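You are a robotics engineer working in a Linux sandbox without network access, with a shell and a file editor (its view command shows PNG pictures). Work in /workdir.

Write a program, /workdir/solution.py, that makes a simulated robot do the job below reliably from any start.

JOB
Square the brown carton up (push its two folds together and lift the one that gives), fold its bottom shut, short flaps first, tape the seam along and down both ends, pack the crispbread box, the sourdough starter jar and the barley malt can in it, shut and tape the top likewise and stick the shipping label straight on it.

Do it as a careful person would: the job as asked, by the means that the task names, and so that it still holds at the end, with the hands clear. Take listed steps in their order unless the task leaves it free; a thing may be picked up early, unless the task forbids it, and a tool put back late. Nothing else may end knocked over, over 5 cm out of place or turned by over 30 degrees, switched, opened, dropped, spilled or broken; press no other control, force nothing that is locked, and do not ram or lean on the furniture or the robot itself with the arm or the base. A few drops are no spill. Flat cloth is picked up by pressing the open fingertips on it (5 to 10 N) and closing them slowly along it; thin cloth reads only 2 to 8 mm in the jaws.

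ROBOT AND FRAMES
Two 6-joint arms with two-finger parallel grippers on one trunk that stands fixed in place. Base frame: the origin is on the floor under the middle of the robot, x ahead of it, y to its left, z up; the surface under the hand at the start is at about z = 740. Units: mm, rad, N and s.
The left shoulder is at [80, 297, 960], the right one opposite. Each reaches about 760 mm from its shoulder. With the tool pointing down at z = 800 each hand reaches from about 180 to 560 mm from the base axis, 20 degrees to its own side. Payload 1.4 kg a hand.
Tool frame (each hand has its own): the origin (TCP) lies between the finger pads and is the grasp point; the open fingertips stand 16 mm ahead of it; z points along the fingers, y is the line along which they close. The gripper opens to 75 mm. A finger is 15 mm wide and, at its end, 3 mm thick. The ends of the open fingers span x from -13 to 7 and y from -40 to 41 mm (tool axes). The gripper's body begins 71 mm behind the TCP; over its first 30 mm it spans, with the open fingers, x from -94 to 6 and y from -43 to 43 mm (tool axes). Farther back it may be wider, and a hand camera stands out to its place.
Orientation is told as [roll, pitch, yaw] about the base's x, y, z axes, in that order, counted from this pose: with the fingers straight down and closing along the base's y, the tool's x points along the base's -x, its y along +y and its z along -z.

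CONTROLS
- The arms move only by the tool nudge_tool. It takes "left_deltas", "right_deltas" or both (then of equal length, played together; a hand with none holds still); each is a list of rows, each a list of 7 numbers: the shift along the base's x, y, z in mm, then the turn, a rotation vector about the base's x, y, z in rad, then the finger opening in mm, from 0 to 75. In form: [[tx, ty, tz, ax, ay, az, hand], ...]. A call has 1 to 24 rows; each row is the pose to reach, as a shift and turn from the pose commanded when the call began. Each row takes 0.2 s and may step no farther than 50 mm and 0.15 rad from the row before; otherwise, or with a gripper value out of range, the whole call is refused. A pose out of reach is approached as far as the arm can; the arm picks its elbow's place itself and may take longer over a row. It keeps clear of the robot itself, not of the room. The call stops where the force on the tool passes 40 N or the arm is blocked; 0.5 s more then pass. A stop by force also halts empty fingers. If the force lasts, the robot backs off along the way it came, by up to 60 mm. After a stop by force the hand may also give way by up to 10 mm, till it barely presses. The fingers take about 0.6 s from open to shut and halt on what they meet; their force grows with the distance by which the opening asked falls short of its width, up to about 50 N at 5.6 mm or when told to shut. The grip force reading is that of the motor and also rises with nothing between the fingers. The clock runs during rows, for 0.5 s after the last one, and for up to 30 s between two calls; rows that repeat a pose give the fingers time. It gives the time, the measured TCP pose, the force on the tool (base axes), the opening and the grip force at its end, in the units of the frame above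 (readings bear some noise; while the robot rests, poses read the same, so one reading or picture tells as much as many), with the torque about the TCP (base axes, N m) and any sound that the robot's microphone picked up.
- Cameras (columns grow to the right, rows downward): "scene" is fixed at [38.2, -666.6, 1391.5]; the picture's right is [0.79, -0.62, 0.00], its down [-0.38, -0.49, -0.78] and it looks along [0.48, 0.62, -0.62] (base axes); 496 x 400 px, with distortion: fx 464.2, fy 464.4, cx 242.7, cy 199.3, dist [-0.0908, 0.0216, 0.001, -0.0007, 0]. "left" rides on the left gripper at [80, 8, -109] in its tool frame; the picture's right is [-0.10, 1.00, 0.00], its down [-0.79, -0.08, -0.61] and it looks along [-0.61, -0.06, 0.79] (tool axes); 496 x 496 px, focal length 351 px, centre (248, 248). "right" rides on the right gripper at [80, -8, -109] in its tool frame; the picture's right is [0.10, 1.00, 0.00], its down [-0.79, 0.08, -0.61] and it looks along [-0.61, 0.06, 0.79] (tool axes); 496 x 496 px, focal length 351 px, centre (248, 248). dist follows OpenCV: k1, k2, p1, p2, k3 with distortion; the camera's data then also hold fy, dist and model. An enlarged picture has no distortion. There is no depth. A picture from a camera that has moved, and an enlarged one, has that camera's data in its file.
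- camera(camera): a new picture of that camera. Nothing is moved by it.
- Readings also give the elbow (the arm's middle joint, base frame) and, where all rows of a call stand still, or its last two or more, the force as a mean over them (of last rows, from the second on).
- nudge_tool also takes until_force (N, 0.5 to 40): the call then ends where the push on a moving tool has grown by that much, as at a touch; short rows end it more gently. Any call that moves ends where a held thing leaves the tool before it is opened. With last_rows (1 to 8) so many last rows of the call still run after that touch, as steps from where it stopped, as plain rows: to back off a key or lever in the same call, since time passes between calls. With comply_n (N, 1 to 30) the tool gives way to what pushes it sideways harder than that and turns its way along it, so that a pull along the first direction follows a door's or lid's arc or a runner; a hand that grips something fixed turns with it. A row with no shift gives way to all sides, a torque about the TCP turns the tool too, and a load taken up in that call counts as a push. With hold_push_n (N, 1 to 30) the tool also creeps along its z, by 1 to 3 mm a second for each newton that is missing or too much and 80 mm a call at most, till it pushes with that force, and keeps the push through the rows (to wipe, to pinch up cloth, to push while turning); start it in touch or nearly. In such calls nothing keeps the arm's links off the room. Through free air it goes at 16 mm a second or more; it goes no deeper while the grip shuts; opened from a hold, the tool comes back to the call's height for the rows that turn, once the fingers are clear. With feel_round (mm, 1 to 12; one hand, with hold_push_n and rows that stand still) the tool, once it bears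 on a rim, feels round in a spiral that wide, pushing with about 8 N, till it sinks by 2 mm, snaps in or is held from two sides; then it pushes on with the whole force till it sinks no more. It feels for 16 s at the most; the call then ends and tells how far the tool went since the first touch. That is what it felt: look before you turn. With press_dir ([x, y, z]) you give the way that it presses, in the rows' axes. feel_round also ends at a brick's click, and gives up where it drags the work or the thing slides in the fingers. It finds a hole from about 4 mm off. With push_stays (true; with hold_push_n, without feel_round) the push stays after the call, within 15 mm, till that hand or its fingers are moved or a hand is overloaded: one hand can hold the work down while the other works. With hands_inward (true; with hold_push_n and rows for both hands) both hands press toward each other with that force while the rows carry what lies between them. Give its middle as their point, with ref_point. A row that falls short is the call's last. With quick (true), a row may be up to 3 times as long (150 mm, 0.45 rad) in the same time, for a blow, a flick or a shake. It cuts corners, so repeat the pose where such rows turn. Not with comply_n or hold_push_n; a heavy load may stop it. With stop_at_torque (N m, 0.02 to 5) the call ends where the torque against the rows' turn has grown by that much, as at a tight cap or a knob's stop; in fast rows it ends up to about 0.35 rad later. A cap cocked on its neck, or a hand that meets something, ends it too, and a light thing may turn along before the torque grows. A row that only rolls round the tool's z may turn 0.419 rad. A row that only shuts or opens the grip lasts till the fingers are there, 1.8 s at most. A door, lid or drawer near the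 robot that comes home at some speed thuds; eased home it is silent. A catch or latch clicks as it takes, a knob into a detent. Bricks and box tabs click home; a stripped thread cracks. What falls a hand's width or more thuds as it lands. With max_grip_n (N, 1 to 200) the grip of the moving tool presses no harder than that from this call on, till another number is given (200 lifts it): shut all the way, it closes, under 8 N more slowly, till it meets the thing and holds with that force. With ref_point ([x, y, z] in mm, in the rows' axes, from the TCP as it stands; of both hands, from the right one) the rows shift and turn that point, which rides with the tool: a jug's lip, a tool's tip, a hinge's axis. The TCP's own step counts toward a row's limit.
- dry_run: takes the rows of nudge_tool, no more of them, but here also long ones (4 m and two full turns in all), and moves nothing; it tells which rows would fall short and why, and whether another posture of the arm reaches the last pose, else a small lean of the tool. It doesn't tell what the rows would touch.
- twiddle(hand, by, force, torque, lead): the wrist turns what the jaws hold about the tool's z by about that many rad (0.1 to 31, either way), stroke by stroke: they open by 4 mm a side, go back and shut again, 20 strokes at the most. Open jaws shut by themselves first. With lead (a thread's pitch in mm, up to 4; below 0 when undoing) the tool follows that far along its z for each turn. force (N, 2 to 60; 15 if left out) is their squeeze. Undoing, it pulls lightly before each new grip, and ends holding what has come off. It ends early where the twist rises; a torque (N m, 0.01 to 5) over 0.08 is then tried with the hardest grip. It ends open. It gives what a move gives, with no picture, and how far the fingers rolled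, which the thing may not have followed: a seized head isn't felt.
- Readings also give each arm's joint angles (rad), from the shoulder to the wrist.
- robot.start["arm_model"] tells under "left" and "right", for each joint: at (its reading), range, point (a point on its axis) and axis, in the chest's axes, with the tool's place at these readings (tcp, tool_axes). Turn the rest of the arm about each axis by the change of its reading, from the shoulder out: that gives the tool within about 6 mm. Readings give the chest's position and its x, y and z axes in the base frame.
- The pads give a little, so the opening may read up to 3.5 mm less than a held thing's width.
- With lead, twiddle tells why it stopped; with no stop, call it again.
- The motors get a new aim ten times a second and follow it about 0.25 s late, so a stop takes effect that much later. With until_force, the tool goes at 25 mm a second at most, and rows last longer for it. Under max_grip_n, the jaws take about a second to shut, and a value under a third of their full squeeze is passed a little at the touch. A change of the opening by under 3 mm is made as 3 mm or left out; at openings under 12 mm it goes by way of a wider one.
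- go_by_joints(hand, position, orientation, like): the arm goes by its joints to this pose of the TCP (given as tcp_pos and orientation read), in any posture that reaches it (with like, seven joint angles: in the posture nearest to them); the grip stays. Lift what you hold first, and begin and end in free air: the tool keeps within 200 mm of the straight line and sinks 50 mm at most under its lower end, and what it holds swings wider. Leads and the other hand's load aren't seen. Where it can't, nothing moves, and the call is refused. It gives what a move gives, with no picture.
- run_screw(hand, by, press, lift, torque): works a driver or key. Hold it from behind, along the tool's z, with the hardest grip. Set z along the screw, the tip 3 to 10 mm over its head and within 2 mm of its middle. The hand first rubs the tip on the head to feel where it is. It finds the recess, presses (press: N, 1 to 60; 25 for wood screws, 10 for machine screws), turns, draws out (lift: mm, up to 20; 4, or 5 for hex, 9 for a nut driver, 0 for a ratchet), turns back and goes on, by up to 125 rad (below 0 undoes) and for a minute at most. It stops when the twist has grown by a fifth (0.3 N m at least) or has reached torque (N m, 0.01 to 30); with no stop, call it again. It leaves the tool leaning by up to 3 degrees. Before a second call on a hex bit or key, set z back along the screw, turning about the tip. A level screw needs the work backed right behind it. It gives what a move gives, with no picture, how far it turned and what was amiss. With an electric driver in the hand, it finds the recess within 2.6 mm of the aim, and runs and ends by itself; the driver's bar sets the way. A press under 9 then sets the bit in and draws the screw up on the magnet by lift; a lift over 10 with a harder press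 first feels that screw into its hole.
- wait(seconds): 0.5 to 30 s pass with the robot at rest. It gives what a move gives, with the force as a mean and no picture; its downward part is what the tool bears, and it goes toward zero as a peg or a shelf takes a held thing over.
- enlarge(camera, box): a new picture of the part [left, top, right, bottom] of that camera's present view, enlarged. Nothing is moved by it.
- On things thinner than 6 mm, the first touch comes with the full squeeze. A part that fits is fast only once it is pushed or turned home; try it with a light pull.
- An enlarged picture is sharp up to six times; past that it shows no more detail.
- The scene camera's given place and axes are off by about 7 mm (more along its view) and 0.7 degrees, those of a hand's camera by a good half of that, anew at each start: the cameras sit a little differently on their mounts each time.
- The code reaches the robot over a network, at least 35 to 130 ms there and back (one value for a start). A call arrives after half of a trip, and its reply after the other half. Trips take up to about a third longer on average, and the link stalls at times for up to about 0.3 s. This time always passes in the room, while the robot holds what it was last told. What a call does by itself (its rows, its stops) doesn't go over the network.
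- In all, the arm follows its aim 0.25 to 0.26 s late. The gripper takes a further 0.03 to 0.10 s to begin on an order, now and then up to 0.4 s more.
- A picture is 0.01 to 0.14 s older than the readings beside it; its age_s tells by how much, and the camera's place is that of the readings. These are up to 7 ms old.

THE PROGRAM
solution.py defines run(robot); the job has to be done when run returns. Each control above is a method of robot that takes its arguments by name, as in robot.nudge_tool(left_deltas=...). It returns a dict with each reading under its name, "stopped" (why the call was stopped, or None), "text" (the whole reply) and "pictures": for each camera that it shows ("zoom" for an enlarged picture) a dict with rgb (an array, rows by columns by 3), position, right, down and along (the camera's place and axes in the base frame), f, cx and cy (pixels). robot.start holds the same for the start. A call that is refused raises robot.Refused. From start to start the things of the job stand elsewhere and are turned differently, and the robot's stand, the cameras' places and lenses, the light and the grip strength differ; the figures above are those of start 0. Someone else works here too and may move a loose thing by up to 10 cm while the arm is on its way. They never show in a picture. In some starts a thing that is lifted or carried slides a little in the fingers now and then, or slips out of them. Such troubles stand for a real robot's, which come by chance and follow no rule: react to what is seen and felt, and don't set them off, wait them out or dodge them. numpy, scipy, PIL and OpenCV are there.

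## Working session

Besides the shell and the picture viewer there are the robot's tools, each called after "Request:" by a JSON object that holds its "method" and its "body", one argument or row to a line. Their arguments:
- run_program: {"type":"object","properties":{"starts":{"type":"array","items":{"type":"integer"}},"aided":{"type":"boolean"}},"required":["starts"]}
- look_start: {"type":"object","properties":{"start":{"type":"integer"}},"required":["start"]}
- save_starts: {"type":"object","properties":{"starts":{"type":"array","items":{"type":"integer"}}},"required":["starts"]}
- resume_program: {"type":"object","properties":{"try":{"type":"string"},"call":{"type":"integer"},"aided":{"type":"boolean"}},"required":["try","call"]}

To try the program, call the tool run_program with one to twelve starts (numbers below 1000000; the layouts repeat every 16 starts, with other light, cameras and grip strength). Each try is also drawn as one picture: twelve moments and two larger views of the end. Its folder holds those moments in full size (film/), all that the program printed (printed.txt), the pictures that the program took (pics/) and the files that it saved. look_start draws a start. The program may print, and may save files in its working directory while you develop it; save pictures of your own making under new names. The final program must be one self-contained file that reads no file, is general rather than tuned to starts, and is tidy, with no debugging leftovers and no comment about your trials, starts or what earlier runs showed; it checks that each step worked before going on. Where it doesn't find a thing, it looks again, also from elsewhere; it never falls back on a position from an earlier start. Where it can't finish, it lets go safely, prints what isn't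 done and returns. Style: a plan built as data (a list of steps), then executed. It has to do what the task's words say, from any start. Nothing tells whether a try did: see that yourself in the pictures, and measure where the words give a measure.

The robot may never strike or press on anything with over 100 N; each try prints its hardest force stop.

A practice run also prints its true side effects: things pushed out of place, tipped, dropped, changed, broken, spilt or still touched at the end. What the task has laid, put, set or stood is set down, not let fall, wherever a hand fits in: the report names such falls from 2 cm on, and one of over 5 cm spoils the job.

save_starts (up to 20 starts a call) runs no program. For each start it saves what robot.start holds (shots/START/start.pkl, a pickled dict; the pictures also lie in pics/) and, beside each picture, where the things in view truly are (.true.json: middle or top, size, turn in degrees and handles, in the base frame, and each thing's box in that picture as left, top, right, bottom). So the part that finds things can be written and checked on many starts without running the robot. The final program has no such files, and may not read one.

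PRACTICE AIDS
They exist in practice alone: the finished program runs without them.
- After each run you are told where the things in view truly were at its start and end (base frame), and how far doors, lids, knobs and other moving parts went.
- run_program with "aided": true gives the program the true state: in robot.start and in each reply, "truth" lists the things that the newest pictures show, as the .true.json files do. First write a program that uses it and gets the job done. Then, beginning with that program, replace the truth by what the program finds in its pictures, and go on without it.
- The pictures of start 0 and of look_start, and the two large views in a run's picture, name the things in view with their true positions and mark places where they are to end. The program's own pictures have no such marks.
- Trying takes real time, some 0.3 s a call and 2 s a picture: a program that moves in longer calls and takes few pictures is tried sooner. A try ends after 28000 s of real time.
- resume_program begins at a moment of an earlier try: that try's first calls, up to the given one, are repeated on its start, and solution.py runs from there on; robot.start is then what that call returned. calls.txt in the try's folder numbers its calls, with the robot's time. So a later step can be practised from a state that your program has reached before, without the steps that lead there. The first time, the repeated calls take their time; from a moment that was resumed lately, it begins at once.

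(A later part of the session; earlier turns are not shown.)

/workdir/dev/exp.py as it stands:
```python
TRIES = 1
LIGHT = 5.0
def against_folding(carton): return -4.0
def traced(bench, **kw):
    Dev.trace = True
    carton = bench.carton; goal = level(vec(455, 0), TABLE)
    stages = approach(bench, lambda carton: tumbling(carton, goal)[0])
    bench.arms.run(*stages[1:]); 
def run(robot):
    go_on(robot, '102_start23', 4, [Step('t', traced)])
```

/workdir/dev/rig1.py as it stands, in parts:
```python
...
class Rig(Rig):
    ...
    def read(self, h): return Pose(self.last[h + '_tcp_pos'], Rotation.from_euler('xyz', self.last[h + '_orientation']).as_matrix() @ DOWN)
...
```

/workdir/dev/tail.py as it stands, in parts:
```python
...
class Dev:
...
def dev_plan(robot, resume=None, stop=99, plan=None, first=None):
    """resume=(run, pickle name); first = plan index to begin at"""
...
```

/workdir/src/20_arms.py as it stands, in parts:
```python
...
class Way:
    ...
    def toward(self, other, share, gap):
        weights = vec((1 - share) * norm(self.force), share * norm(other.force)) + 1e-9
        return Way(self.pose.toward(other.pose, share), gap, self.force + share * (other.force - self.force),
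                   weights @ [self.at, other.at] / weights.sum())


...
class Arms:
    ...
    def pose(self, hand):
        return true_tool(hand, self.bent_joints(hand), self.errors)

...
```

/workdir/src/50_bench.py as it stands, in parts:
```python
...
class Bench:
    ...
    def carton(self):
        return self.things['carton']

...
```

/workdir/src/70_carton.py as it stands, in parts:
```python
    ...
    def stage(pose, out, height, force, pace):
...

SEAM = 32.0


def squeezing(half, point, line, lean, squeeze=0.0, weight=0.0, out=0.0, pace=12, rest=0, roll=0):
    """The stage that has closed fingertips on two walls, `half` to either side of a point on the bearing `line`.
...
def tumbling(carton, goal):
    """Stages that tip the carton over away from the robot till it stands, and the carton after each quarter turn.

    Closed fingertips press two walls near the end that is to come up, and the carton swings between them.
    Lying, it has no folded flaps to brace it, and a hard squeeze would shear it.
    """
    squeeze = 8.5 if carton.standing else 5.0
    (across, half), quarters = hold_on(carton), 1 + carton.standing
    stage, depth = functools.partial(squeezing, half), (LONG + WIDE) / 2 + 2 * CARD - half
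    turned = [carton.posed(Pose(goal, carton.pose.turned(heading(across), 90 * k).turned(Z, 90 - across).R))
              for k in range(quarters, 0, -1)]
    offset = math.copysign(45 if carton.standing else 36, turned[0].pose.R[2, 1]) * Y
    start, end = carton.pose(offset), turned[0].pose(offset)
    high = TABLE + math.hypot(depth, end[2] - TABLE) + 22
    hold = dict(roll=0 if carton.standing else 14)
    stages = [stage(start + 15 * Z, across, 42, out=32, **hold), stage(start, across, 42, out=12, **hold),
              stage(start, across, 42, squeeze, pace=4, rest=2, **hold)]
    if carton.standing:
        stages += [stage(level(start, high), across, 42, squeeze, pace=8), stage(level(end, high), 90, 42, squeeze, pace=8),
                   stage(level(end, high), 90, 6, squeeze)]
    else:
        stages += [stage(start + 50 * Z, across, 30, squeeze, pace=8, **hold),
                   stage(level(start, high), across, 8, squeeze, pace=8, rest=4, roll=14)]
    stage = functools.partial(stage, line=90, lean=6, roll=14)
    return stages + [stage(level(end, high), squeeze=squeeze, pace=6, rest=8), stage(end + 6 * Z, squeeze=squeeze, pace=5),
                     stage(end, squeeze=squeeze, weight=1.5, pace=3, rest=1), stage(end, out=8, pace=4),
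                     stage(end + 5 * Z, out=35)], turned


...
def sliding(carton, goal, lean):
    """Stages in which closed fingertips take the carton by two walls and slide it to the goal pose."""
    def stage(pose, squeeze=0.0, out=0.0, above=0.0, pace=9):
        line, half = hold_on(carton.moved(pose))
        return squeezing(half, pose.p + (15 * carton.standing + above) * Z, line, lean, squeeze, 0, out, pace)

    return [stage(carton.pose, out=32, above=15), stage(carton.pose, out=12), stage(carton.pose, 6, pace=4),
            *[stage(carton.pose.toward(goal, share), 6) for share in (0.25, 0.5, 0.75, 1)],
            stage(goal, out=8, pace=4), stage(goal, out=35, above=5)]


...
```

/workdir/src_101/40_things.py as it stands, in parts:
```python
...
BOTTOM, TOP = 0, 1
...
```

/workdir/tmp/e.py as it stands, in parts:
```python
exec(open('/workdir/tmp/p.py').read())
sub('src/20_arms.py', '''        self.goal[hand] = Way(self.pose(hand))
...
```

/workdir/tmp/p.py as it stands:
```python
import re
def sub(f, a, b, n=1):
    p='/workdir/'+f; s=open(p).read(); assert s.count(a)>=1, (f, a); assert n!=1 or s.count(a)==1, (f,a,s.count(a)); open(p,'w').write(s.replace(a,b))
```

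```bash
cd /workdir; cat > tmp/e1.py <<'EOF'
exec(open('/workdir/tmp/p.py').read())
f='src/70_carton.py'
sub(f, """    return [stage(carton.pose, out=32, above=15), stage(carton.pose, out=12), stage(carton.pose, 6, pace=4),
            *[stage(carton.pose.toward(goal, share), 6) for share in (0.25, 0.5, 0.75, 1)],""",
"""    press = 6 if carton.standing else GENTLE
    return [stage(carton.pose, out=32, above=15), stage(carton.pose, out=12), stage(carton.pose, press, pace=4),
            *[stage(carton.pose.toward(goal, share), press) for share in (0.25, 0.5, 0.75, 1)],""")
sub(f, "squeeze = 8.5 if carton.standing else 5.0", "squeeze = 8.5 if carton.standing else GENTLE")
sub(f, "SEAM = 32.0\n", "SEAM = 32.0\n# A lying carton has no folded flaps to brace it: a harder squeeze (N) would shear it.\nGENTLE = 5.0\n")
sub(f, "    Lying, it has no folded flaps to brace it, and a hard squeeze would shear it.\n", "")
EOF
python3 tmp/e1.py
cat > dev/full.py <<'EOF'
TRIES = 3
_tumble = tumble
def traced(bench, **kw):
    Dev.trace = kw['end_up'] == BOTTOM
    try: _tumble(bench, **kw)
    finally: Dev.trace = False
PLAN = [s._replace(action=traced) if s.action is _tumble else s for s in PLAN]
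def run(robot):
    dev_plan(robot)
EOF
cp dev/full.py dev/exp.py; dev/build; (python3 dev/dry.py 13 & python3 dev/dry.py 7; wait)
```

```text
2710 lines
dry 7 calls 522 pictures 138 sim s 860 cpu 34
   least room step 4 0.11 r J4
dry 13 calls 541 pictures 142 sim s 894 cpu 35
Error: no gun
   least room step 4 0.11 r J4
   least room step 21 0.10 l J4
```

Request:
{"method": "run_program", "body": {
  "starts": [39,61,24,25],
  "aided": true
}}

```text
start 39: the program ran to its end; ended at 1008 s after 554 calls; force stops 0; side effects: none; picture: runs/104_start39/film.png
truly, at the start (base frame, mm): brown carton middle [449.0, 7.0, 742.0], turned -75.0 degrees; crispbread box middle [383.0, 222.0, 773.0], turned -56.0 degrees; brown carton inside top [406.0, -4.0, 818.0], turned -75.0 degrees; sourdough starter jar middle [379.0, -444.0, 776.0], turned -20.0 degrees; barley malt can middle [421.0, -314.0, 775.0], turned 77.0 degrees; shipping label middle [620.0, 209.0, 815.0], turned -93.0 degrees; brown carton left bottom flap middle [358.0, 20.0, 748.0], turned to 0.0 degrees (shut 90.0, open 0.0); brown carton left wall middle [440.0, 41.0, 748.0], turned to 2.0 degrees (shut 90.0, open 0.0); brown carton front bottom flap middle [364.0, -15.0, 742.0], turned to 0.0 degrees (shut 90.0, open 0.0); brown carton back bottom flap middle [402.0, -160.0, 751.0], turned to 0.0 degrees (shut 90.0, open 0.0); brown carton left top flap middle [523.0, 63.0, 748.0], turned to 0.0 degrees (shut 90.0, open 0.0); brown carton front top flap middle [535.0, 30.0, 742.0], turned to 0.0 degrees (shut 90.0, open 0.0); brown carton back wall middle [488.0, -137.0, 751.0], turned to 178.0 degrees (shut 90.0, open 0.0); label feeder middle [646.0, 208.0, 777.0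], turned -93.0 degrees; brown carton back top flap middle [574.0, -115.0, 751.0], turned to 0.0 degrees (shut 90.0, open 0.0); bakery door lever middle [189.0, 536.0, 1021.0], turned to -0.0 degrees (shut 0.0, open 40.0)
truly, at the end (base frame, mm): brown carton middle [410.0, 94.0, 792.0], turned 32.0 degrees; shipping label middle [438.0, 60.0, 845.0], turned -58.0 degrees; bakery door lever middle [189.0, 536.0, 1021.0], turned to -0.0 degrees (shut 0.0, open 40.0); brown carton front top flap middle [430.0, 62.0, 843.0], turned to 90.2 degrees (shut 90.0, open 0.0); brown carton left wall middle [358.0, -28.0, 792.0], turned to 87.5 degrees (shut 90.0, open 0.0); brown carton left top flap middle [390.0, -7.0, 836.0], turned to 94.7 degrees (shut 90.0, open 0.0); bakery door middle [-100.0, 536.0, 999.0], turned to 0.0 degrees (shut 0.0, open 100.0); brown carton right top flap middle [517.0, 68.0, 839.0], turned to 89.9 degrees (shut 90.0, open 0.0); brown carton back top flap middle [476.0, -1.0, 843.0], turned to 90.0 degrees (shut 90.0, open 0.0); brown carton back wall middle [496.0, -33.0, 792.0], turned to 92.5 degrees (shut 90.0, open 0.0); brown carton right wall middle [549.0, 89.0, 792.0], turned to 87.5 degrees (shut 90.0, open 0.0)
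truly, parts that move: brown carton left bottom flap turns from 90 (shut) to 0 (open) degrees: 0 at the start, 0 to 172 on the way, 92.1 at the end; brown carton left wall turns from 90 (shut) to 0 (open) degrees: 2 at the start, 2 to 135 on the way, 87.5 at the end; brown carton front bottom flap turns from 90 (shut) to 0 (open) degrees: 0 at the start, -1.5 to 90.5 on the way, 90 at the end; brown carton back bottom flap turns from 90 (shut) to 0 (open) degrees: 0 at the start, -1.5 to 90.5 on the way, 90 at the end; brown carton left top flap turns from 90 (shut) to 0 (open) degrees: 0 at the start, 0 to 172 on the way, 94.7 at the end; brown carton front top flap turns from 90 (shut) to 0 (open) degrees: 0 at the start, -1.3 to 90.4 on the way, 90.2 at the end; brown carton back wall turns from 90 (shut) to 0 (open) degrees: 178 at the start, 45 to 178 on the way, 92.5 at the end; brown carton back top flap turns from 90 (shut) to 0 (open) degrees: 0 at the start, -1.4 to 90.4 on the way, 90 at the end

start 61: the simulator could not run this start; take another

start 24: the program ran to its end; ended at 1000 s after 569 calls; force stops 0; side effects: none; picture: runs/104_start24/film.png
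truly, at the start (base frame, mm): brown carton middle [409.0, 92.0, 742.0], turned -50.0 degrees; crispbread box middle [342.0, 339.0, 773.0], turned -52.0 degrees; brown carton inside top [375.0, 63.0, 818.0], turned -50.0 degrees; sourdough starter jar middle [450.0, -228.0, 776.0], turned -179.0 degrees; barley malt can middle [320.0, -235.0, 775.0], turned -104.0 degrees; shipping label middle [503.0, 473.0, 815.0], turned -58.0 degrees; brown carton front bottom flap middle [341.0, 35.0, 742.0], turned to 0.0 degrees (shut 90.0, open 0.0); brown carton left bottom flap middle [321.0, 65.0, 748.0], turned to 0.0 degrees (shut 90.0, open 0.0); brown carton left wall middle [387.0, 119.0, 748.0], turned to 2.0 degrees (shut 90.0, open 0.0); brown carton left top flap middle [452.0, 173.0, 748.0], turned to 0.0 degrees (shut 90.0, open 0.0); brown carton back bottom flap middle [436.0, -80.0, 751.0], turned to 0.0 degrees (shut 90.0, open 0.0); brown carton front top flap middle [477.0, 148.0, 742.0], turned to 0.0 degrees (shut 90.0, open 0.0); brown carton back wall middle [505.0, -24.0, 751.0], turned to 178.0 degrees (shut 90.0, open 0.0); label feeder middle [525.0, 487.0, 777.0], turned -58.0 degrees; brown carton back top flap middle [573.0, 33.0, 751.0], turned to 0.0 degrees (shut 90.0, open 0.0)
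truly, at the end (base frame, mm): brown carton middle [414.0, 96.0, 792.0], turned 32.0 degrees; shipping label middle [439.0, 65.0, 845.0], turned -58.0 degrees; brown carton front top flap middle [434.0, 63.0, 843.0], turned to 90.2 degrees (shut 90.0, open 0.0); brown carton left wall middle [362.0, -27.0, 792.0], turned to 87.5 degrees (shut 90.0, open 0.0); bakery door lever middle [138.0, 686.0, 1021.0], turned to -0.0 degrees (shut 0.0, open 40.0); brown carton left top flap middle [393.0, -5.0, 836.0], turned to 94.3 degrees (shut 90.0, open 0.0); label feeder middle [525.0, 487.0, 777.0], turned -58.0 degrees; brown carton right top flap middle [520.0, 70.0, 839.0], turned to 89.9 degrees (shut 90.0, open 0.0); brown carton back top flap middle [480.0, 1.0, 843.0], turned to 90.0 degrees (shut 90.0, open 0.0); brown carton back wall middle [500.0, -31.0, 792.0], turned to 92.5 degrees (shut 90.0, open 0.0); brown carton right wall middle [552.0, 91.0, 792.0], turned to 87.5 degrees (shut 90.0, open 0.0)
truly, parts that move: brown carton front bottom flap turns from 90 (shut) to 0 (open) degrees: 0 at the start, -0.3 to 90.4 on the way, 90 at the end; brown carton left bottom flap turns from 90 (shut) to 0 (open) degrees: 0 at the start, 0 to 172 on the way, 91.2 at the end; brown carton left wall turns from 90 (shut) to 0 (open) degrees: 2 at the start, 2 to 132.5 on the way, 87.5 at the end; brown carton left top flap turns from 90 (shut) to 0 (open) degrees: 0 at the start, 0 to 172 on the way, 94.3 at the end; brown carton back bottom flap turns from 90 (shut) to 0 (open) degrees: 0 at the start, -0.3 to 90.5 on the way, 90 at the end; brown carton front top flap turns from 90 (shut) to 0 (open) degrees: 0 at the start, -3.4 to 90.4 on the way, 90.2 at the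 end; brown carton back wall turns from 90 (shut) to 0 (open) degrees: 178 at the start, 47.5 to 178 on the way, 92.5 at the end; brown carton back top flap turns from 90 (shut) to 0 (open) degrees: 0 at the start, -0.6 to 90.3 on the way, 90 at the end

start 25: the program ran to its end; ended at 1027 s after 593 calls; force stops 0; side effects: none; picture: runs/104_start25/film.png
truly, at the start (base frame, mm): crispbread box middle [437.0, 249.0, 773.0], turned 18.0 degrees; brown carton inside top [450.0, 75.0, 818.0], turned -90.0 degrees; sourdough starter jar middle [375.0, -225.0, 776.0], turned 55.0 degrees; barley malt can middle [377.0, -396.0, 775.0], turned -156.0 degrees; shipping label middle [570.0, 345.0, 815.0], turned -90.0 degrees; brown carton back bottom flap middle [406.0, -75.0, 751.0], turned to 0.0 degrees (shut 90.0, open 0.0); brown carton right bottom flap middle [410.0, -110.0, 744.0], turned to -0.0 degrees (shut 90.0, open 0.0); brown carton left bottom flap middle [410.0, 110.0, 748.0], turned to 0.0 degrees (shut 90.0, open 0.0); brown carton front bottom flap middle [406.0, 75.0, 742.0], turned to 0.0 degrees (shut 90.0, open 0.0); brown carton back wall middle [495.0, -75.0, 751.0], turned to 178.0 degrees (shut 90.0, open 0.0); brown carton left wall middle [495.0, 110.0, 748.0], turned to 2.0 degrees (shut 90.0, open 0.0); brown carton left top flap middle [580.0, 110.0, 748.0], turned to 0.0 degrees (shut 90.0, open 0.0); brown carton back top flap middle [584.0, -75.0, 751.0], turned to 0.0 degrees (shut 90.0, open 0.0); brown carton front top flap middle [584.0, 75.0, 742.0], turned to 0.0 degrees (shut 90.0, open 0.0); label feeder middle [596.0, 345.0, 777.0], turned -90.0 degrees
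truly, at the end (base frame, mm): brown carton middle [408.0, 99.0, 792.0], turned 33.0 degrees; shipping label middle [434.0, 66.0, 845.0], turned -58.0 degrees; bakery door lever middle [189.0, 586.0, 1021.0], turned to -0.0 degrees (shut 0.0, open 40.0); brown carton front top flap middle [428.0, 67.0, 843.0], turned to 90.2 degrees (shut 90.0, open 0.0); brown carton left wall middle [358.0, -24.0, 792.0], turned to 87.5 degrees (shut 90.0, open 0.0); brown carton left top flap middle [389.0, -2.0, 837.0], turned to 93.7 degrees (shut 90.0, open 0.0); brown carton right top flap middle [515.0, 75.0, 839.0], turned to 89.9 degrees (shut 90.0, open 0.0); label feeder middle [596.0, 345.0, 777.0], turned -90.0 degrees; brown carton back top flap middle [475.0, 5.0, 843.0], turned to 90.1 degrees (shut 90.0, open 0.0); brown carton right wall middle [546.0, 97.0, 792.0], turned to 87.5 degrees (shut 90.0, open 0.0); bakery door middle [-100.0, 586.0, 999.0], turned to 0.0 degrees (shut 0.0, open 100.0); brown carton back wall middle [496.0, -27.0, 792.0], turned to 92.5 degrees (shut 90.0, open 0.0)
truly, parts that move: brown carton back bottom flap turns from 90 (shut) to 0 (open) degrees: 0 at the start, -0.9 to 90.4 on the way, 90 at the end; brown carton right bottom flap turns from 90 (shut) to 0 (open) degrees: -0 at the start, -0 to 172 on the way, 89.7 at the end; brown carton left bottom flap turns from 90 (shut) to 0 (open) degrees: 0 at the start, 0 to 172 on the way, 90.7 at the end; brown carton front bottom flap turns from 90 (shut) to 0 (open) degrees: 0 at the start, -0.8 to 90.4 on the way, 90 at the end; brown carton back wall turns from 90 (shut) to 0 (open) degrees: 178 at the start, 45 to 178 on the way, 92.5 at the end; brown carton left wall turns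 from 90 (shut) to 0 (open) degrees: 2 at the start, 2 to 135 on the way, 87.5 at the end; brown carton left top flap turns from 90 (shut) to 0 (open) degrees: 0 at the start, 0 to 172 on the way, 93.7 at the end; brown carton back top flap turns from 90 (shut) to 0 (open) degrees: 0 at the start, -2.3 to 90.3 on the way, 90.1 at the end
```

```bash
cd /workdir; dev/brief 104; cat runs/104_start61/printed.txt 2>/dev/null | tail -5; ls runs/104_start61 2>/dev/null | head
```

```text
#### 104_start24
== step 0 after call 0 clock 0.0 real 0 find the things
== step 23 after call 569 clock 1000.2 real 1956 END
   before step 4: fold 88    before step 5: fold 87 
    goods crispbread box [-5.9 1.0 29.0] [452.0, 29.0, 777.0] y-59.0 t0
    goods sourdough starter jar [75.5 44.6 35.0] [498.0, 109.0, 783.0] y-114.0 t0
    goods barley malt can [50.0 -20.9 34.0] [511.0, 40.0, 782.0] y-13.0 t0
[568] see shipping label [439.1 64.1 844.9] yaw 31.6 | err [0.1 -0.9 -0.1] yaw -58.0 tilt 0 m=0.67 moved 5
#### 104_start25
== step 0 after call 0 clock 0.0 real 0 find the things
[27] find sourdough starter jar m=0.59
[28] find barley malt can m=0.54
  [401] >> stopped in row 1 (right hand): the arm was blocked (hand on something outside); the commanded pose is now the measured one
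  [407] >> stopped in row 2 (right hand): the arm was blocked (hand on something outside); the commanded pose is now the measured one
  [412] >> stopped in row 1 (right hand): the arm was blocked (hand on something outside); the commanded pose is now the measured one
  [418] >> stopped in row 1 (right hand): the arm was blocked (hand on something outside); the commanded pose is now the measured one
TROUBLE 15 Trouble('stopped in row 1 (right hand): the arm was blocked (hand on something outside)') after_stop:494 < run:477 < run_stages:2620 < fold_second_long_flap:1978 < fold_top_flaps:2043
Could not fold the top flaps: stopped in row 1 (right hand): the arm was blocked (hand on something outside).
   recovered; held {} packed {'sourdough starter jar', 'crispbread box', 'barley malt can'}
== step 23 after call 593 clock 1026.5 real 2019 END
   before step 4: fold 87    before step 5: fold 87 
    goods crispbread box [-4.5 -0.2 29.0] [447.0, 33.0, 777.0] y-58.0 t0
    goods sourdough starter jar [77.4 42.2 35.0] [493.0, 113.0, 783.0] y31.0 t0
    goods barley malt can [49.9 -21.0 34.0] [504.0, 45.0, 782.0] y-79.0 t0
[592] see shipping label [434.8 66.2 844.9] yaw 32.2 | err [0.8 0.2 -0.1] yaw -58.0 tilt 0 m=0.70 moved 3
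#### 104_start39
== step 0 after call 0 clock 0.0 real 0 find the things
== step 23 after call 554 clock 1007.6 real 1979 END
   before step 4: fold 88    before step 5: fold 86 
    goods crispbread box [-1.4 0.6 29.0] [451.0, 29.0, 777.0] y-57.0 t0
    goods sourdough starter jar [75.8 43.2 35.0] [494.0, 106.0, 783.0] y50.0 t0
    goods barley malt can [52.8 -23.8 34.0] [510.0, 37.0, 782.0] y93.0 t0
[553] see shipping label [438.0 60.4 844.9] yaw 32.2 | err [0.0 0.4 -0.1] yaw -58.0 tilt 0 m=0.78 moved 2
#### 104_start61
== step 0 after call 0 clock 0.0 real 0 find the things
[561] see shipping label NOT FOUND; expected shipping label [437.5 63.0 844.9] yaw 32.0 | err [16.5 12.0 -23.1] yaw -58.0 tilt 103
   before step 4: fold 88    before step 5: fold 86 
    goods crispbread box [-5.4 3.9 29.0] [448.0, 32.0, 777.0] y121.0 t0
    goods sourdough starter jar [77.1 43.6 35.0] [496.0, 110.0, 783.0] y31.0 t0
    goods barley malt can [50.7 -21.5 34.0] [509.0, 41.0, 782.0] y17.0 t0
[561] see shipping label NOT FOUND; expected shipping label [437.5 63.0 844.9] yaw 32.0 | err [16.5 12.0 -23.1] yaw -58.0 tilt 103
log.txt
pics
printed.txt
see032.jpg
see044.jpg
see047.jpg
see058.jpg
see061.jpg
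see072.jpg
see076.jpg
```

View /workdir/runs/104_start39/film.png

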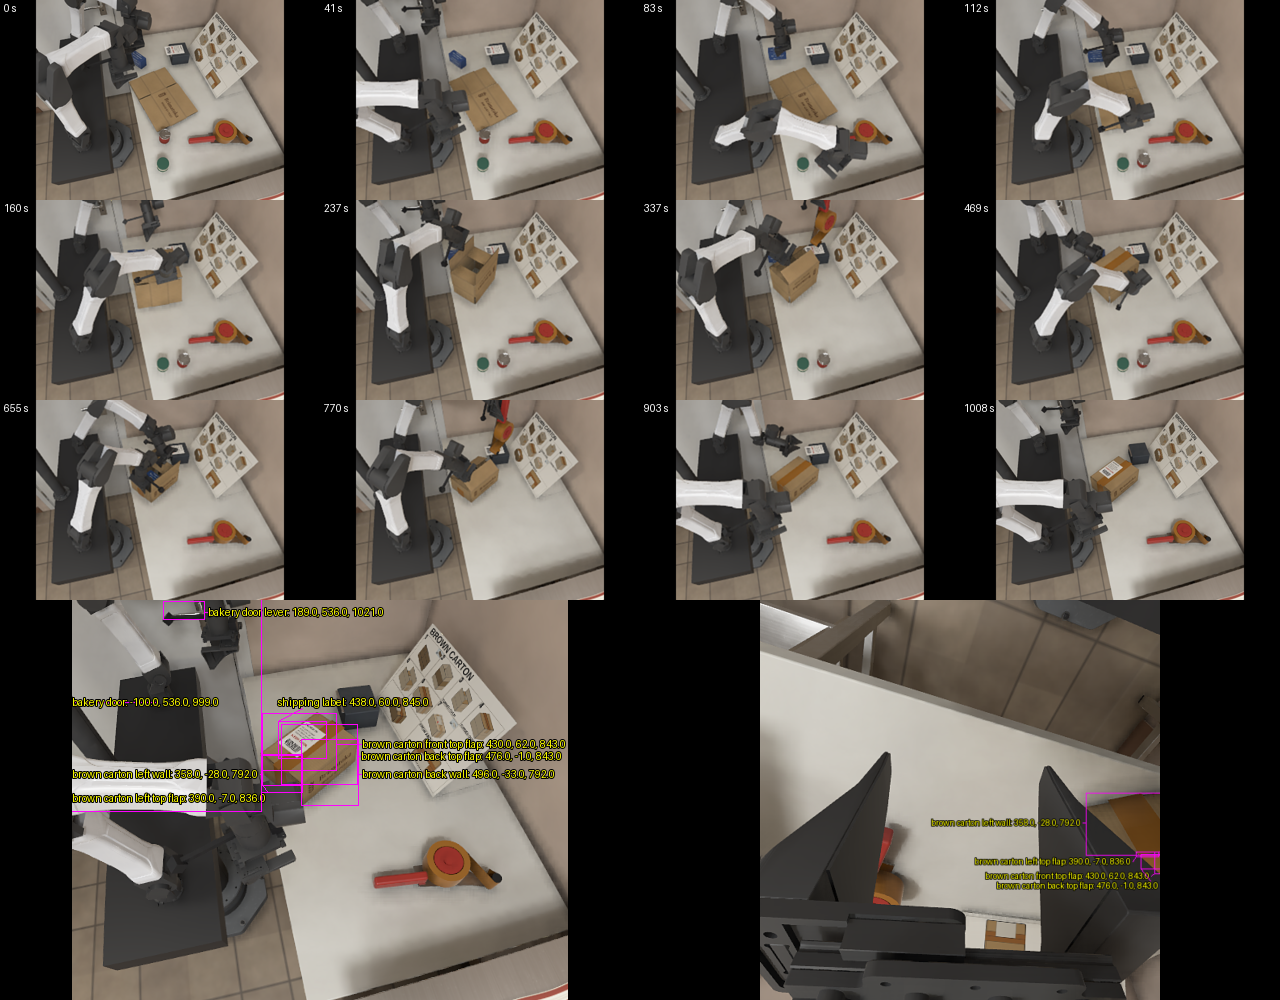

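```bash
cd /workdir; cat src/87_label.py; W=220 dev/sum 104_start61 | tail -40; ls runs/104_start61 | tail -30
```

```text
# ---------------------------------------------------------------- the label

LABEL = Thing('shipping label', FEEDER.shapes[1:], (-57, -38, 0), (57, 38, 1), 180)
HANGING_LABEL = Load(balls=[(x, 0, z, 26) for x in (-20, 20) for z in (30, 60, 90)])
# Where the fingertips go, along the label and above it, as they lay it down from its far end on.
LAYING = ((-24, 85), (-26, 55), (-32, 40), (-38, 25), (-41, 15), (-42, 8))


def at_label(pose, swing, along, height, gap=None, tilt=18, roll=0, pace=7):
    """The Way that has the left hand's jaws over and under the near end of a label with that pose."""
    R = pose.R @ turn(Y, tilt) @ turn(X, roll) @ tool_axes(heading(swing), Y)
    return {'left': Way(placed(pose((along, 0, height)), R), gap, pace=pace)}


def take_label(bench):
    """Pinches the end that stands out from the feeder and peels the label off."""
    def pinch(feeder, roll, swing, tilt):
        stations = ((-80, 55, 40), (-76, 4 + tilt / 6, 40), (-42, 4 + tilt / 6, 40), (-36, 25, 0), (-22, 100, 0))
        return [at_label(feeder.pose, swing, *station, tilt, roll, 10) for station in stations]

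    def plan(feeder):
        slants = itertools.product((0, -12), (0, -15, -30), (14, 18, 10, 22, 26, 30, 36))
        return max((pinch(feeder, *slant) for slant in slants), key=lambda stages: min(15, bench.ease(stages, [feeder.name])))

    arms = bench.arms
    bring_round(bench)
    bench.go({'right': HOME['right']})
    stages = approach(bench, plan, FEEDER.name, math.inf)
    arms.run(*stages[1:3])
    bench.held['left'] = LABEL.moved(arms.aim('left').inv() * bench.things[FEEDER.name].pose)
    arms.load['left'] = HANGING_LABEL
    arms.grip(['left'], 0)
    arms.run(*stages[3:])


def label_waits(bench):
    """Whether the scene camera shows the label still on the feeder."""
    feeder = bench.things[FEEDER.name]
    spots = feeder.pose(np.array([(x, y, 0) for x in range(0, 50, 8) for y in range(-28, 29, 8)]))
    return np.mean(bench.eyes.shade(bench.views(feeder, []), spots, 'pale') > 0.5) > 0.4


def label_spot(carton):
    """Lengthwise on the left long flap."""
    return carton.lid() * lying(0, -33, 0, 180)


def label_miss(bench, hands):
    """The pose of the label on the lid in the axes of its spot, or None where it is not seen."""
    label = LABEL.moved(label_spot(bench.carton))
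    found = bench.measure(label, bench.views(label, hands))
    return found and label.pose.inv() * found.pose


def on_label(pose, hand, along, across, height, force=0.0):
    """The Way that has closed fingertips on the label."""
    R, low = (down(pose.yaw + 88, 45, -20), 7) if hand == 'right' else (down(pose.yaw - 20, 15), 2)
    return {hand: Way(placed(pose((along, across, height + low)), R), 0, -force * Z, pace=9, rest=2 * (force > 0))}


def lay_label(bench):
    """Lays the label on lightly, so that it can still be put right, and presses its far end before letting go."""
    arms = bench.arms
    if 'left' not in bench.held:
        take_label(bench)
    swing = math.degrees(math.asin(bench.held['left'].pose.R[2, 1]))
    approach(bench, lambda carton: [at_label(label_spot(carton), swing, -24, 110)], leeway=math.inf)
    aim = spot = label_spot(bench.carton)
    for tries_left in (2, 1, 0):
        arms.run(*[at_label(aim, swing, *station) for station in LAYING])
        miss = label_miss(bench, ['left'])
        if miss is None and label_waits(bench):
            bench.release('left')
            raise Trouble('the fingers have missed the label')
        if not tries_left or miss is None or norm(miss.p) < 8 and abs(miss.yaw) < 3:
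            break
        arms.run(*[at_label(aim, swing, *station) for station in LAYING[::-1]])
        aim = aim * miss.inv()
    bench.go(on_label(spot, 'right', 42, -8, 35))
    arms.run(on_label(spot, 'right', 42, -8, 5), on_label(spot, 'right', 42, -8, 0, 6))
    bench.release('left')
    arms.grip(['left'], 14)
    arms.run(at_label(aim, swing, -62, 11), at_label(aim, swing, -76, 13))
    arms.run(on_label(spot, 'right', 42, -8, 5), on_label(spot, 'right', 42, -8, 35))


def press_label(bench):
    """Dabs the label down all over; a rubbing fingertip would drag the carton along."""
    bench.inspect()
    miss = label_miss(bench, HANDS)
    if miss is None:
        raise Trouble('the label is not on the carton')
    bench.go({'right': HOME['right']})
    approach(bench, lambda carton: [on_label(label_spot(carton) * miss, 'left', 50, 0, 35)])
    pose = label_spot(bench.carton) * miss
    dabs = [(way * along, across) for way, across in ((-1, 0), (1, 25), (-1, -25)) for along in range(-48, 49, 16)]
    bench.arms.run(*[on_label(pose, 'left', *dab, *press) for dab in dabs for press in ((8,), (0, 8), (8,))])
    bench.inspect()
    miss = label_miss(bench, HANDS)
    if miss is None or abs(miss.yaw) > 6:
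        raise Trouble('the label is not straight on the carton')
[319] sourdough starter jar [252 -305 776] yaw -75 | err [-1 1 0] yaw -78 m=0.66 moved 0
[328] carton [452 35 792] yaw 31 err [-0 0 0] 0.0deg fold 87 bb=90 fb=90 lb=91? rb=91 m=0.88 moved 0
==13 c336 t594 r1152 pack the can
[340] barley malt can [373 -358 775] yaw -15 | err [-0 0 0] yaw -30 m=0.90 moved 1
[348] carton [452 35 792] yaw 31 err [-0 0 0] 0.1deg fold 87 bb=90 fb=90 lb=91? rb=90 m=0.88 moved 0
==14 c354 t631 r1215 pack the crispbread
[358] crispbread box [299 375 773] yaw 16 | err [0 2 0] yaw -163 m=0.99 moved 2
[369] crispbread box [357 275 773] yaw -5 | err [0 1 0] yaw 175 m=0.88 moved 3
[372] crispbread box [357 275 773] yaw -5 | err [0 1 0] yaw 175 m=0.86 moved 0
[382] carton [454 33 792] yaw 32 err [-0 1 0] 0.4deg fold 87 bb=90 fb=90 lb=91 rb=90? m=0.75 moved 2
==15 c388 t691 r1321 fold the top flaps
[393] carton [453 32 792] yaw 32 err [-0 1 0] 0.6deg fold 87 bb=90 fb=90? lb=91 rb=90? m=0.91 moved 1
[431] carton [454 34 792] yaw 32 err [-0 1 0] 0.4deg fold 87 bb=90 bt=53 fb=90 ft=51 lb=91 lt=95 rb=90? rt=89 m=0.93 moved 1
==16 c431 t760 r1448 fetch the tape gun for the top
[436] tape gun [590 -300 769] yaw -8 | err [0 1 0] yaw -8 m=0.71 moved 0
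[443] in right tape gun [598 -299 851] yaw -8 | err [2 1 1] yaw -8 my tilt 0 grip at [-110 -18 3] change [7 0 3] [-0 3 0] m=0.83 doubt [1 1 0] gap 21.7
[451] in right tape gun [488 -140 1067] yaw 0 | err [2 1 0] yaw -2 tilt 89 my tilt 90 grip at [-114 -18 1] change [-5 0 -0] [0 -0 -0] m=0.86 doubt [1 1 0] gap 21.7
==17 c458 t806 r1530 tape the top
[462] carton [454 34 792] yaw 32 err [-0 1 0] 0.5deg fold 87 bb=90 bt=53 fb=90 ft=51 lb=91 lt=95 rb=90? rt=89 m=0.87 moved 0
[464] in left tape gun [634 152 1040] yaw -120 | err [-1 -1 0] yaw -121 tilt 88 my tilt 87 grip at [-44 -18 2] change [-1 0 -1] [0 -2 -0] m=0.88 doubt [1 0 0] gap 21.7
  [472] >> heard: rip
  [473] >> heard: rip
  [477] >> heard: rip
  [478] >> heard: rip, rip
  [489] >> heard: rip, rip, rip
  [497] >> heard: rip
  [501] >> heard: rip
  [503] >> heard: snap
==18 c509 t891 r1734 put the tape gun back after the top
[514] in left tape gun [485 -140 1068] yaw -0 | err [1 2 -1] yaw 1 tilt 90 my tilt 90 grip at [-44 -18 0] change [0 0 1] [0 -0 -0] m=0.74 doubt [2 1 0] gap 21.7
[529] in right tape gun [601 -301 808] yaw -8 | err [3 0 -3] yaw -8 tilt 2 my tilt 2 grip at [-121 -18 0] change [-1 0 4] [0 1 -0] m=0.83 doubt [1 1 0] gap 21.7
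[538] tape gun [591 -300 769] yaw -8 | err [0 1 0] yaw -8 m=0.78 moved 7
==19 c538 t938 r1829 check the tape on the top
[542] carton [455 34 792] yaw 32 err [0 2 0] 0.4deg fold 88 bb=90 bt=90 fb=90 ft=90 lb=91 lt=95 rb=90? rt=90 m=0.88 moved 1
==20 c542 t943 r1837 lay the label on the carton
[547] label feeder [490 367 815] yaw -29 | err [1 3 0] yaw -119 m=0.51 moved 3
[554] carton [455 35 792] yaw 32 err [0 2 0] 0.7deg fold 88 bb=90 bt=90 fb=90 ft=90 lb=91 lt=95 rb=90? rt=90 m=0.77 moved 0
[557] shipping label [449 66 844] yaw 31 | err [6 4 -6] yaw -58 m=0.78 moved 13
[561] shipping label NOT FOUND; expected shipping label [437 63 844] yaw 32 | err [16 12 -23] yaw -58 tilt 103
==21 c570 t997 r2327 press the label down
see529.jpg
see538.jpg
see542.jpg
see547.jpg
see554.jpg
see557.jpg
see561.jpg
solution.py
step0.pkl
step1.pkl
step10.pkl
step11.pkl
step12.pkl
step13.pkl
step14.pkl
step15.pkl
step16.pkl
step17.pkl
step18.pkl
step19.pkl
step2.pkl
step20.pkl
step21.pkl
step3.pkl
step4.pkl
step5.pkl
step6.pkl
step7.pkl
step8.pkl
step9.pkl
```

```bash
cd /workdir; sed -n '/== step 20/,$p' runs/104_start61/log.txt | cut -c1-230; rm -f tmp/a.png; dev/see 104_start61 547 557 561; ls runs/104_start61/pics | tail -12
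```

```text
== step 20 after call 542 clock 943.7 real 1837 lay the label on the carton
[544]  l tip=[401.3 105.0 956.4] e=[0.7 -3.0 0.2] eR=[-0.5 -0.1 -0.5] F=[-4.3 2.5 -2.5] gap=39.9
[547] see label feeder [490.5 367.1 815.0] yaw -29.3 | err [1.5 3.1 0.0] yaw -119.0 tilt 0 m=0.51 moved 3
[548]  l tip=[455.5 388.6 821.6] e=[1.6 1.0 0.3] eR=[0.2 -0.1 -0.0] F=[-1.8 1.2 3.5] gap=39.9
[549]  l tip=[457.5 389.7 825.6] e=[3.5 2.0 4.2] eR=[0.6 -1.0 0.0] F=[-2.9 0.5 5.1] gap=0.3
[550]  l tip=[472.6 379.7 918.8] e=[1.2 1.8 3.7] eR=[0.5 -0.7 0.2] F=[-0.3 0.2 -4.1] gap=0.3
[554] see carton [455.0 35.0 792.5] yaw 32.0 fold 87 flaps [[90, 90, 90, 90], [90, 90, 90, 90]] | err [0.2 2.3 0.5] 0.7deg fold 88 bb=90 bt=90 fb=90 ft=90 lb=91 lt=95 rb=90? rt=90 m=0.77 moved 0
   held shipping label [451.2 70.6 942.1] yaw 29.3 | err [2.2 7.6 16.1] yaw -58.0 tilt 34 my tilt 12
[557] see shipping label [449.9 66.2 844.9] yaw 31.9 | err [6.9 4.2 -6.1] yaw -58.0 tilt 0 m=0.78 moved 13
   held shipping label [439.6 64.3 845.0] yaw 29.3 | err [-3.4 2.3 -6.0] yaw -58.0 tilt 0 my tilt 12
[561] see shipping label NOT FOUND; expected shipping label [437.5 63.0 844.9] yaw 32.0 | err [16.5 12.0 -23.1] yaw -58.0 tilt 103
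   held shipping label [437.9 63.7 881.3] yaw 28.6 | err [16.9 12.7 13.3] yaw -58.0 tilt 103 my tilt 13
[563]  r tip=[234.2 -326.3 947.8] e=[-4.4 -1.9 -1.4] eR=[-0.4 0.7 -0.4] F=[1.7 -0.7 -0.1] gap=0.0
[566]  r tip=[476.4 80.9 850.1] e=[-0.9 2.4 -1.9] eR=[0.5 -0.5 0.5] F=[0.3 0.5 8.2] gap=0.0
[567]  l tip=[394.5 38.1 862.4] e=[4.8 0.8 9.0] eR=[0.6 -1.7 0.1] F=[0.2 5.7 4.1] gap=14.3
[568]  l tip=[362.4 19.7 857.9] e=[1.6 0.6 0.0] eR=[-0.5 0.2 0.1] F=[0.3 7.8 1.7] gap=14.3
[570]  r tip=[474.4 80.6 886.9] e=[-2.8 2.1 -0.1] eR=[0.5 -0.2 0.5] F=[-0.4 -0.6 -3.6] gap=0.0
   least room step 20 0.11 l J6
== step 21 after call 570 clock 997.4 real 2327 press the label down
607_zoom.json
607_zoom.png
609_left.json
609_left.png
610_zoom.json
610_zoom.png
614_left.json
614_left.png
615_zoom.json
615_zoom.png
616_zoom.json
616_zoom.png
```

View /workdir/tmp/a.png

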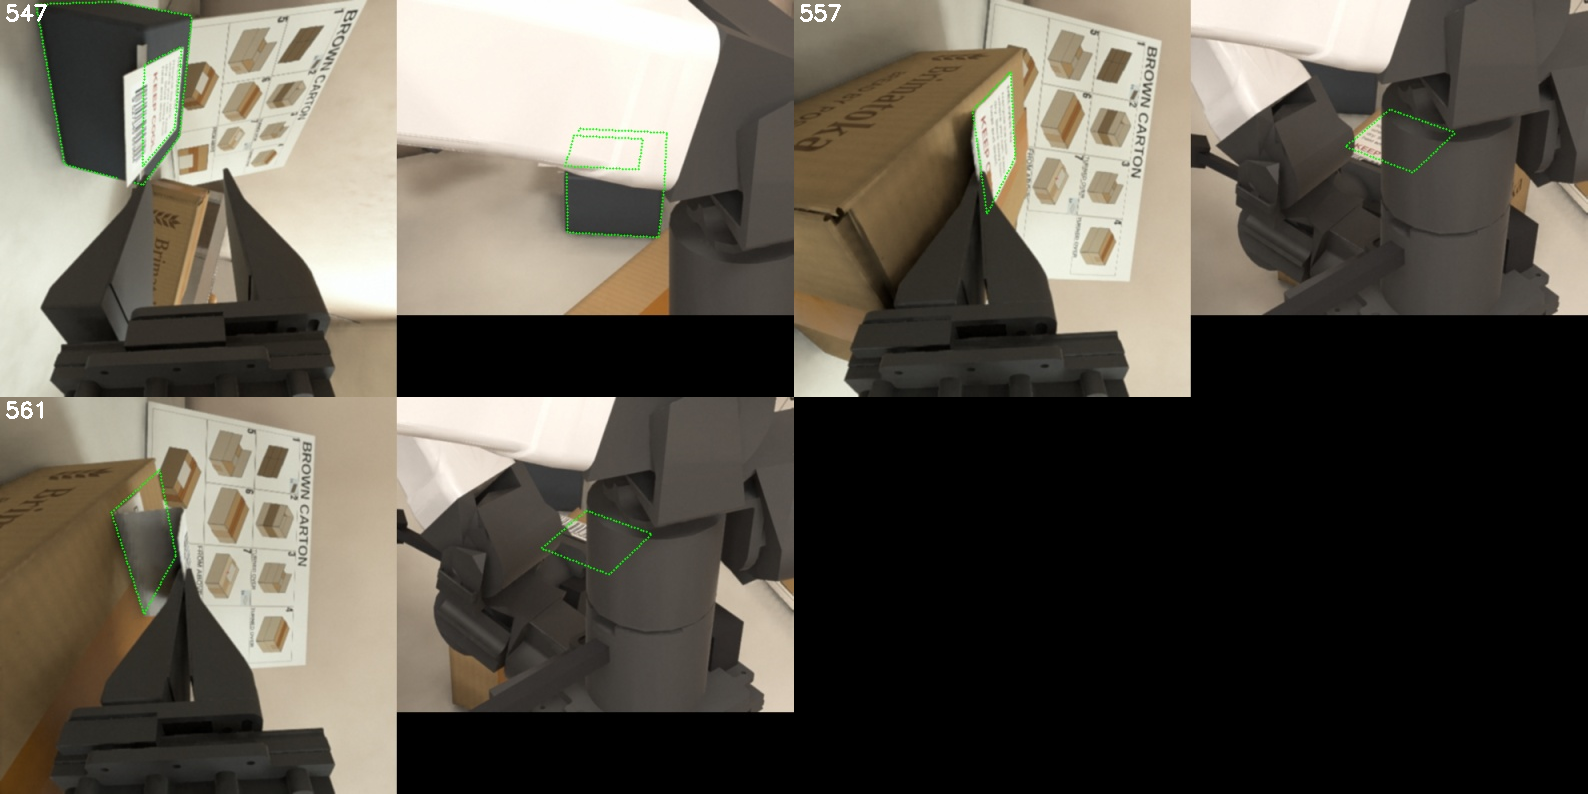

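```bash
cd /workdir; for f in $(grep -l "see shipping label" runs/*/log.txt | tail -22); do echo "## $f"; grep "see shipping label" $f | cut -c1-170; done
```

```text
## runs/082_start4/log.txt
[499] see shipping label [435.1 68.1 844.9] yaw 32.5 | err [0.1 -1.9 -6.1] yaw -57.0 tilt 1 m=0.88 moved 3
[515] see shipping label [435.2 67.4 844.9] yaw 32.7 | err [1.2 -1.6 -0.1] yaw -58.0 tilt 0 m=0.74 moved 2
[533] see shipping label [290.5 -42.3 844.9] yaw 43.0 | err [0.5 -1.3 -0.1] yaw -47.0 tilt 0 m=0.80 moved 3
## runs/089_start5/log.txt
[544] see shipping label [441.5 67.1 844.9] yaw 33.2 | err [5.5 4.1 -7.1] yaw -57.0 tilt 1 m=0.97 moved 7
[560] see shipping label [434.7 64.2 844.9] yaw 32.9 | err [-0.3 2.2 -0.1] yaw -57.0 tilt 0 m=0.77 moved 1
[580] see shipping label [434.9 64.1 844.9] yaw 33.0 | err [-0.1 2.1 -0.1] yaw -57.0 tilt 0 m=0.77 moved 1
## runs/101_start16/log.txt
[571] see shipping label [436.6 65.7 844.9] yaw 31.0 | err [-1.4 1.7 -6.1] yaw -58.0 tilt 2 m=0.98 moved 2
[587] see shipping label [436.9 63.5 844.9] yaw 32.2 | err [-0.1 0.5 -1.1] yaw -58.0 tilt 0 m=0.75 moved 2
[607] see shipping label [437.2 63.6 844.9] yaw 31.8 | err [0.2 0.6 -0.1] yaw -58.0 tilt 0 m=0.76 moved 2
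## runs/101_start17/log.txt
[552] see shipping label [433.2 68.3 844.9] yaw 32.4 | err [-0.8 -0.7 -6.1] yaw -57.0 tilt 1 m=0.89 moved 4
[568] see shipping label [433.3 67.6 844.9] yaw 32.9 | err [-0.7 -1.4 -1.1] yaw -57.0 tilt 0 m=0.70 moved 4
[588] see shipping label [433.6 67.6 844.9] yaw 32.5 | err [-0.4 -1.4 -0.1] yaw -57.0 tilt 0 m=0.72 moved 4
## runs/102_start43/log.txt
[586] see shipping label NOT FOUND; expected shipping label [435.2 62.5 844.9] yaw 31.0 | err [20.2 -109.5 104.9] yaw -40.0 tilt 180
[603] see shipping label NOT FOUND; expected shipping label [435.4 62.8 844.9] yaw 31.3 | err [20.4 -109.2 104.9] yaw -40.0 tilt 180
[626] see shipping label NOT FOUND; expected shipping label [435.4 62.6 844.9] yaw 31.0 | err [20.4 -109.4 104.9] yaw -40.0 tilt 180
[643] see shipping label NOT FOUND; expected shipping label [435.5 62.9 844.9] yaw 31.3 | err [20.5 -109.1 104.9] yaw -40.0 tilt 180
[666] see shipping label NOT FOUND; expected shipping label [435.3 62.6 844.9] yaw 31.0 | err [20.3 -109.4 104.9] yaw -40.0 tilt 180
[683] see shipping label NOT FOUND; expected shipping label [435.4 62.9 844.9] yaw 31.3 | err [20.4 -109.1 104.9] yaw -40.0 tilt 180
## runs/102_start44/log.txt
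[576] see shipping label [439.8 61.8 844.9] yaw 32.0 | err [-0.2 1.8 -6.1] yaw -58.0 tilt 2 m=0.77 moved 3
[592] see shipping label [439.6 59.5 844.9] yaw 32.3 | err [-0.4 0.5 -1.1] yaw -58.0 tilt 0 m=0.72 moved 2
[612] see shipping label [440.4 59.5 844.9] yaw 32.1 | err [0.4 0.5 -0.1] yaw -58.0 tilt 0 m=0.74 moved 3
## runs/104_start24/log.txt
[532] see shipping label [439.6 64.5 844.9] yaw 31.5 | err [-0.4 -1.5 -6.1] yaw -58.0 tilt 1 m=0.73 moved 4
[548] see shipping label [439.3 64.4 844.9] yaw 32.1 | err [0.3 -0.6 -1.1] yaw -58.0 tilt 0 m=0.69 moved 5
[568] see shipping label [439.1 64.1 844.9] yaw 31.6 | err [0.1 -0.9 -0.1] yaw -58.0 tilt 0 m=0.67 moved 5
## runs/104_start25/log.txt
[556] see shipping label [434.5 67.5 844.9] yaw 31.9 | err [-0.5 0.5 -6.1] yaw -58.0 tilt 1 m=0.85 moved 3
[572] see shipping label [434.1 66.0 844.9] yaw 32.2 | err [0.1 -0.0 -0.1] yaw -58.0 tilt 0 m=0.70 moved 3
[592] see shipping label [434.8 66.2 844.9] yaw 32.2 | err [0.8 0.2 -0.1] yaw -58.0 tilt 0 m=0.70 moved 3
## runs/104_start39/log.txt
[516] see shipping label [437.8 61.4 844.9] yaw 31.5 | err [-1.2 0.4 -6.1] yaw -58.0 tilt 2 m=0.89 moved 3
[533] see shipping label [438.3 60.5 844.9] yaw 32.2 | err [0.3 0.5 -0.1] yaw -58.0 tilt 0 m=0.77 moved 3
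[553] see shipping label [438.0 60.4 844.9] yaw 32.2 | err [0.0 0.4 -0.1] yaw -58.0 tilt 0 m=0.78 moved 2
## runs/104_start61/log.txt
[557] see shipping label [449.9 66.2 844.9] yaw 31.9 | err [6.9 4.2 -6.1] yaw -58.0 tilt 0 m=0.78 moved 13
[561] see shipping label NOT FOUND; expected shipping label [437.5 63.0 844.9] yaw 32.0 | err [16.5 12.0 -23.1] yaw -58.0 tilt 103
```

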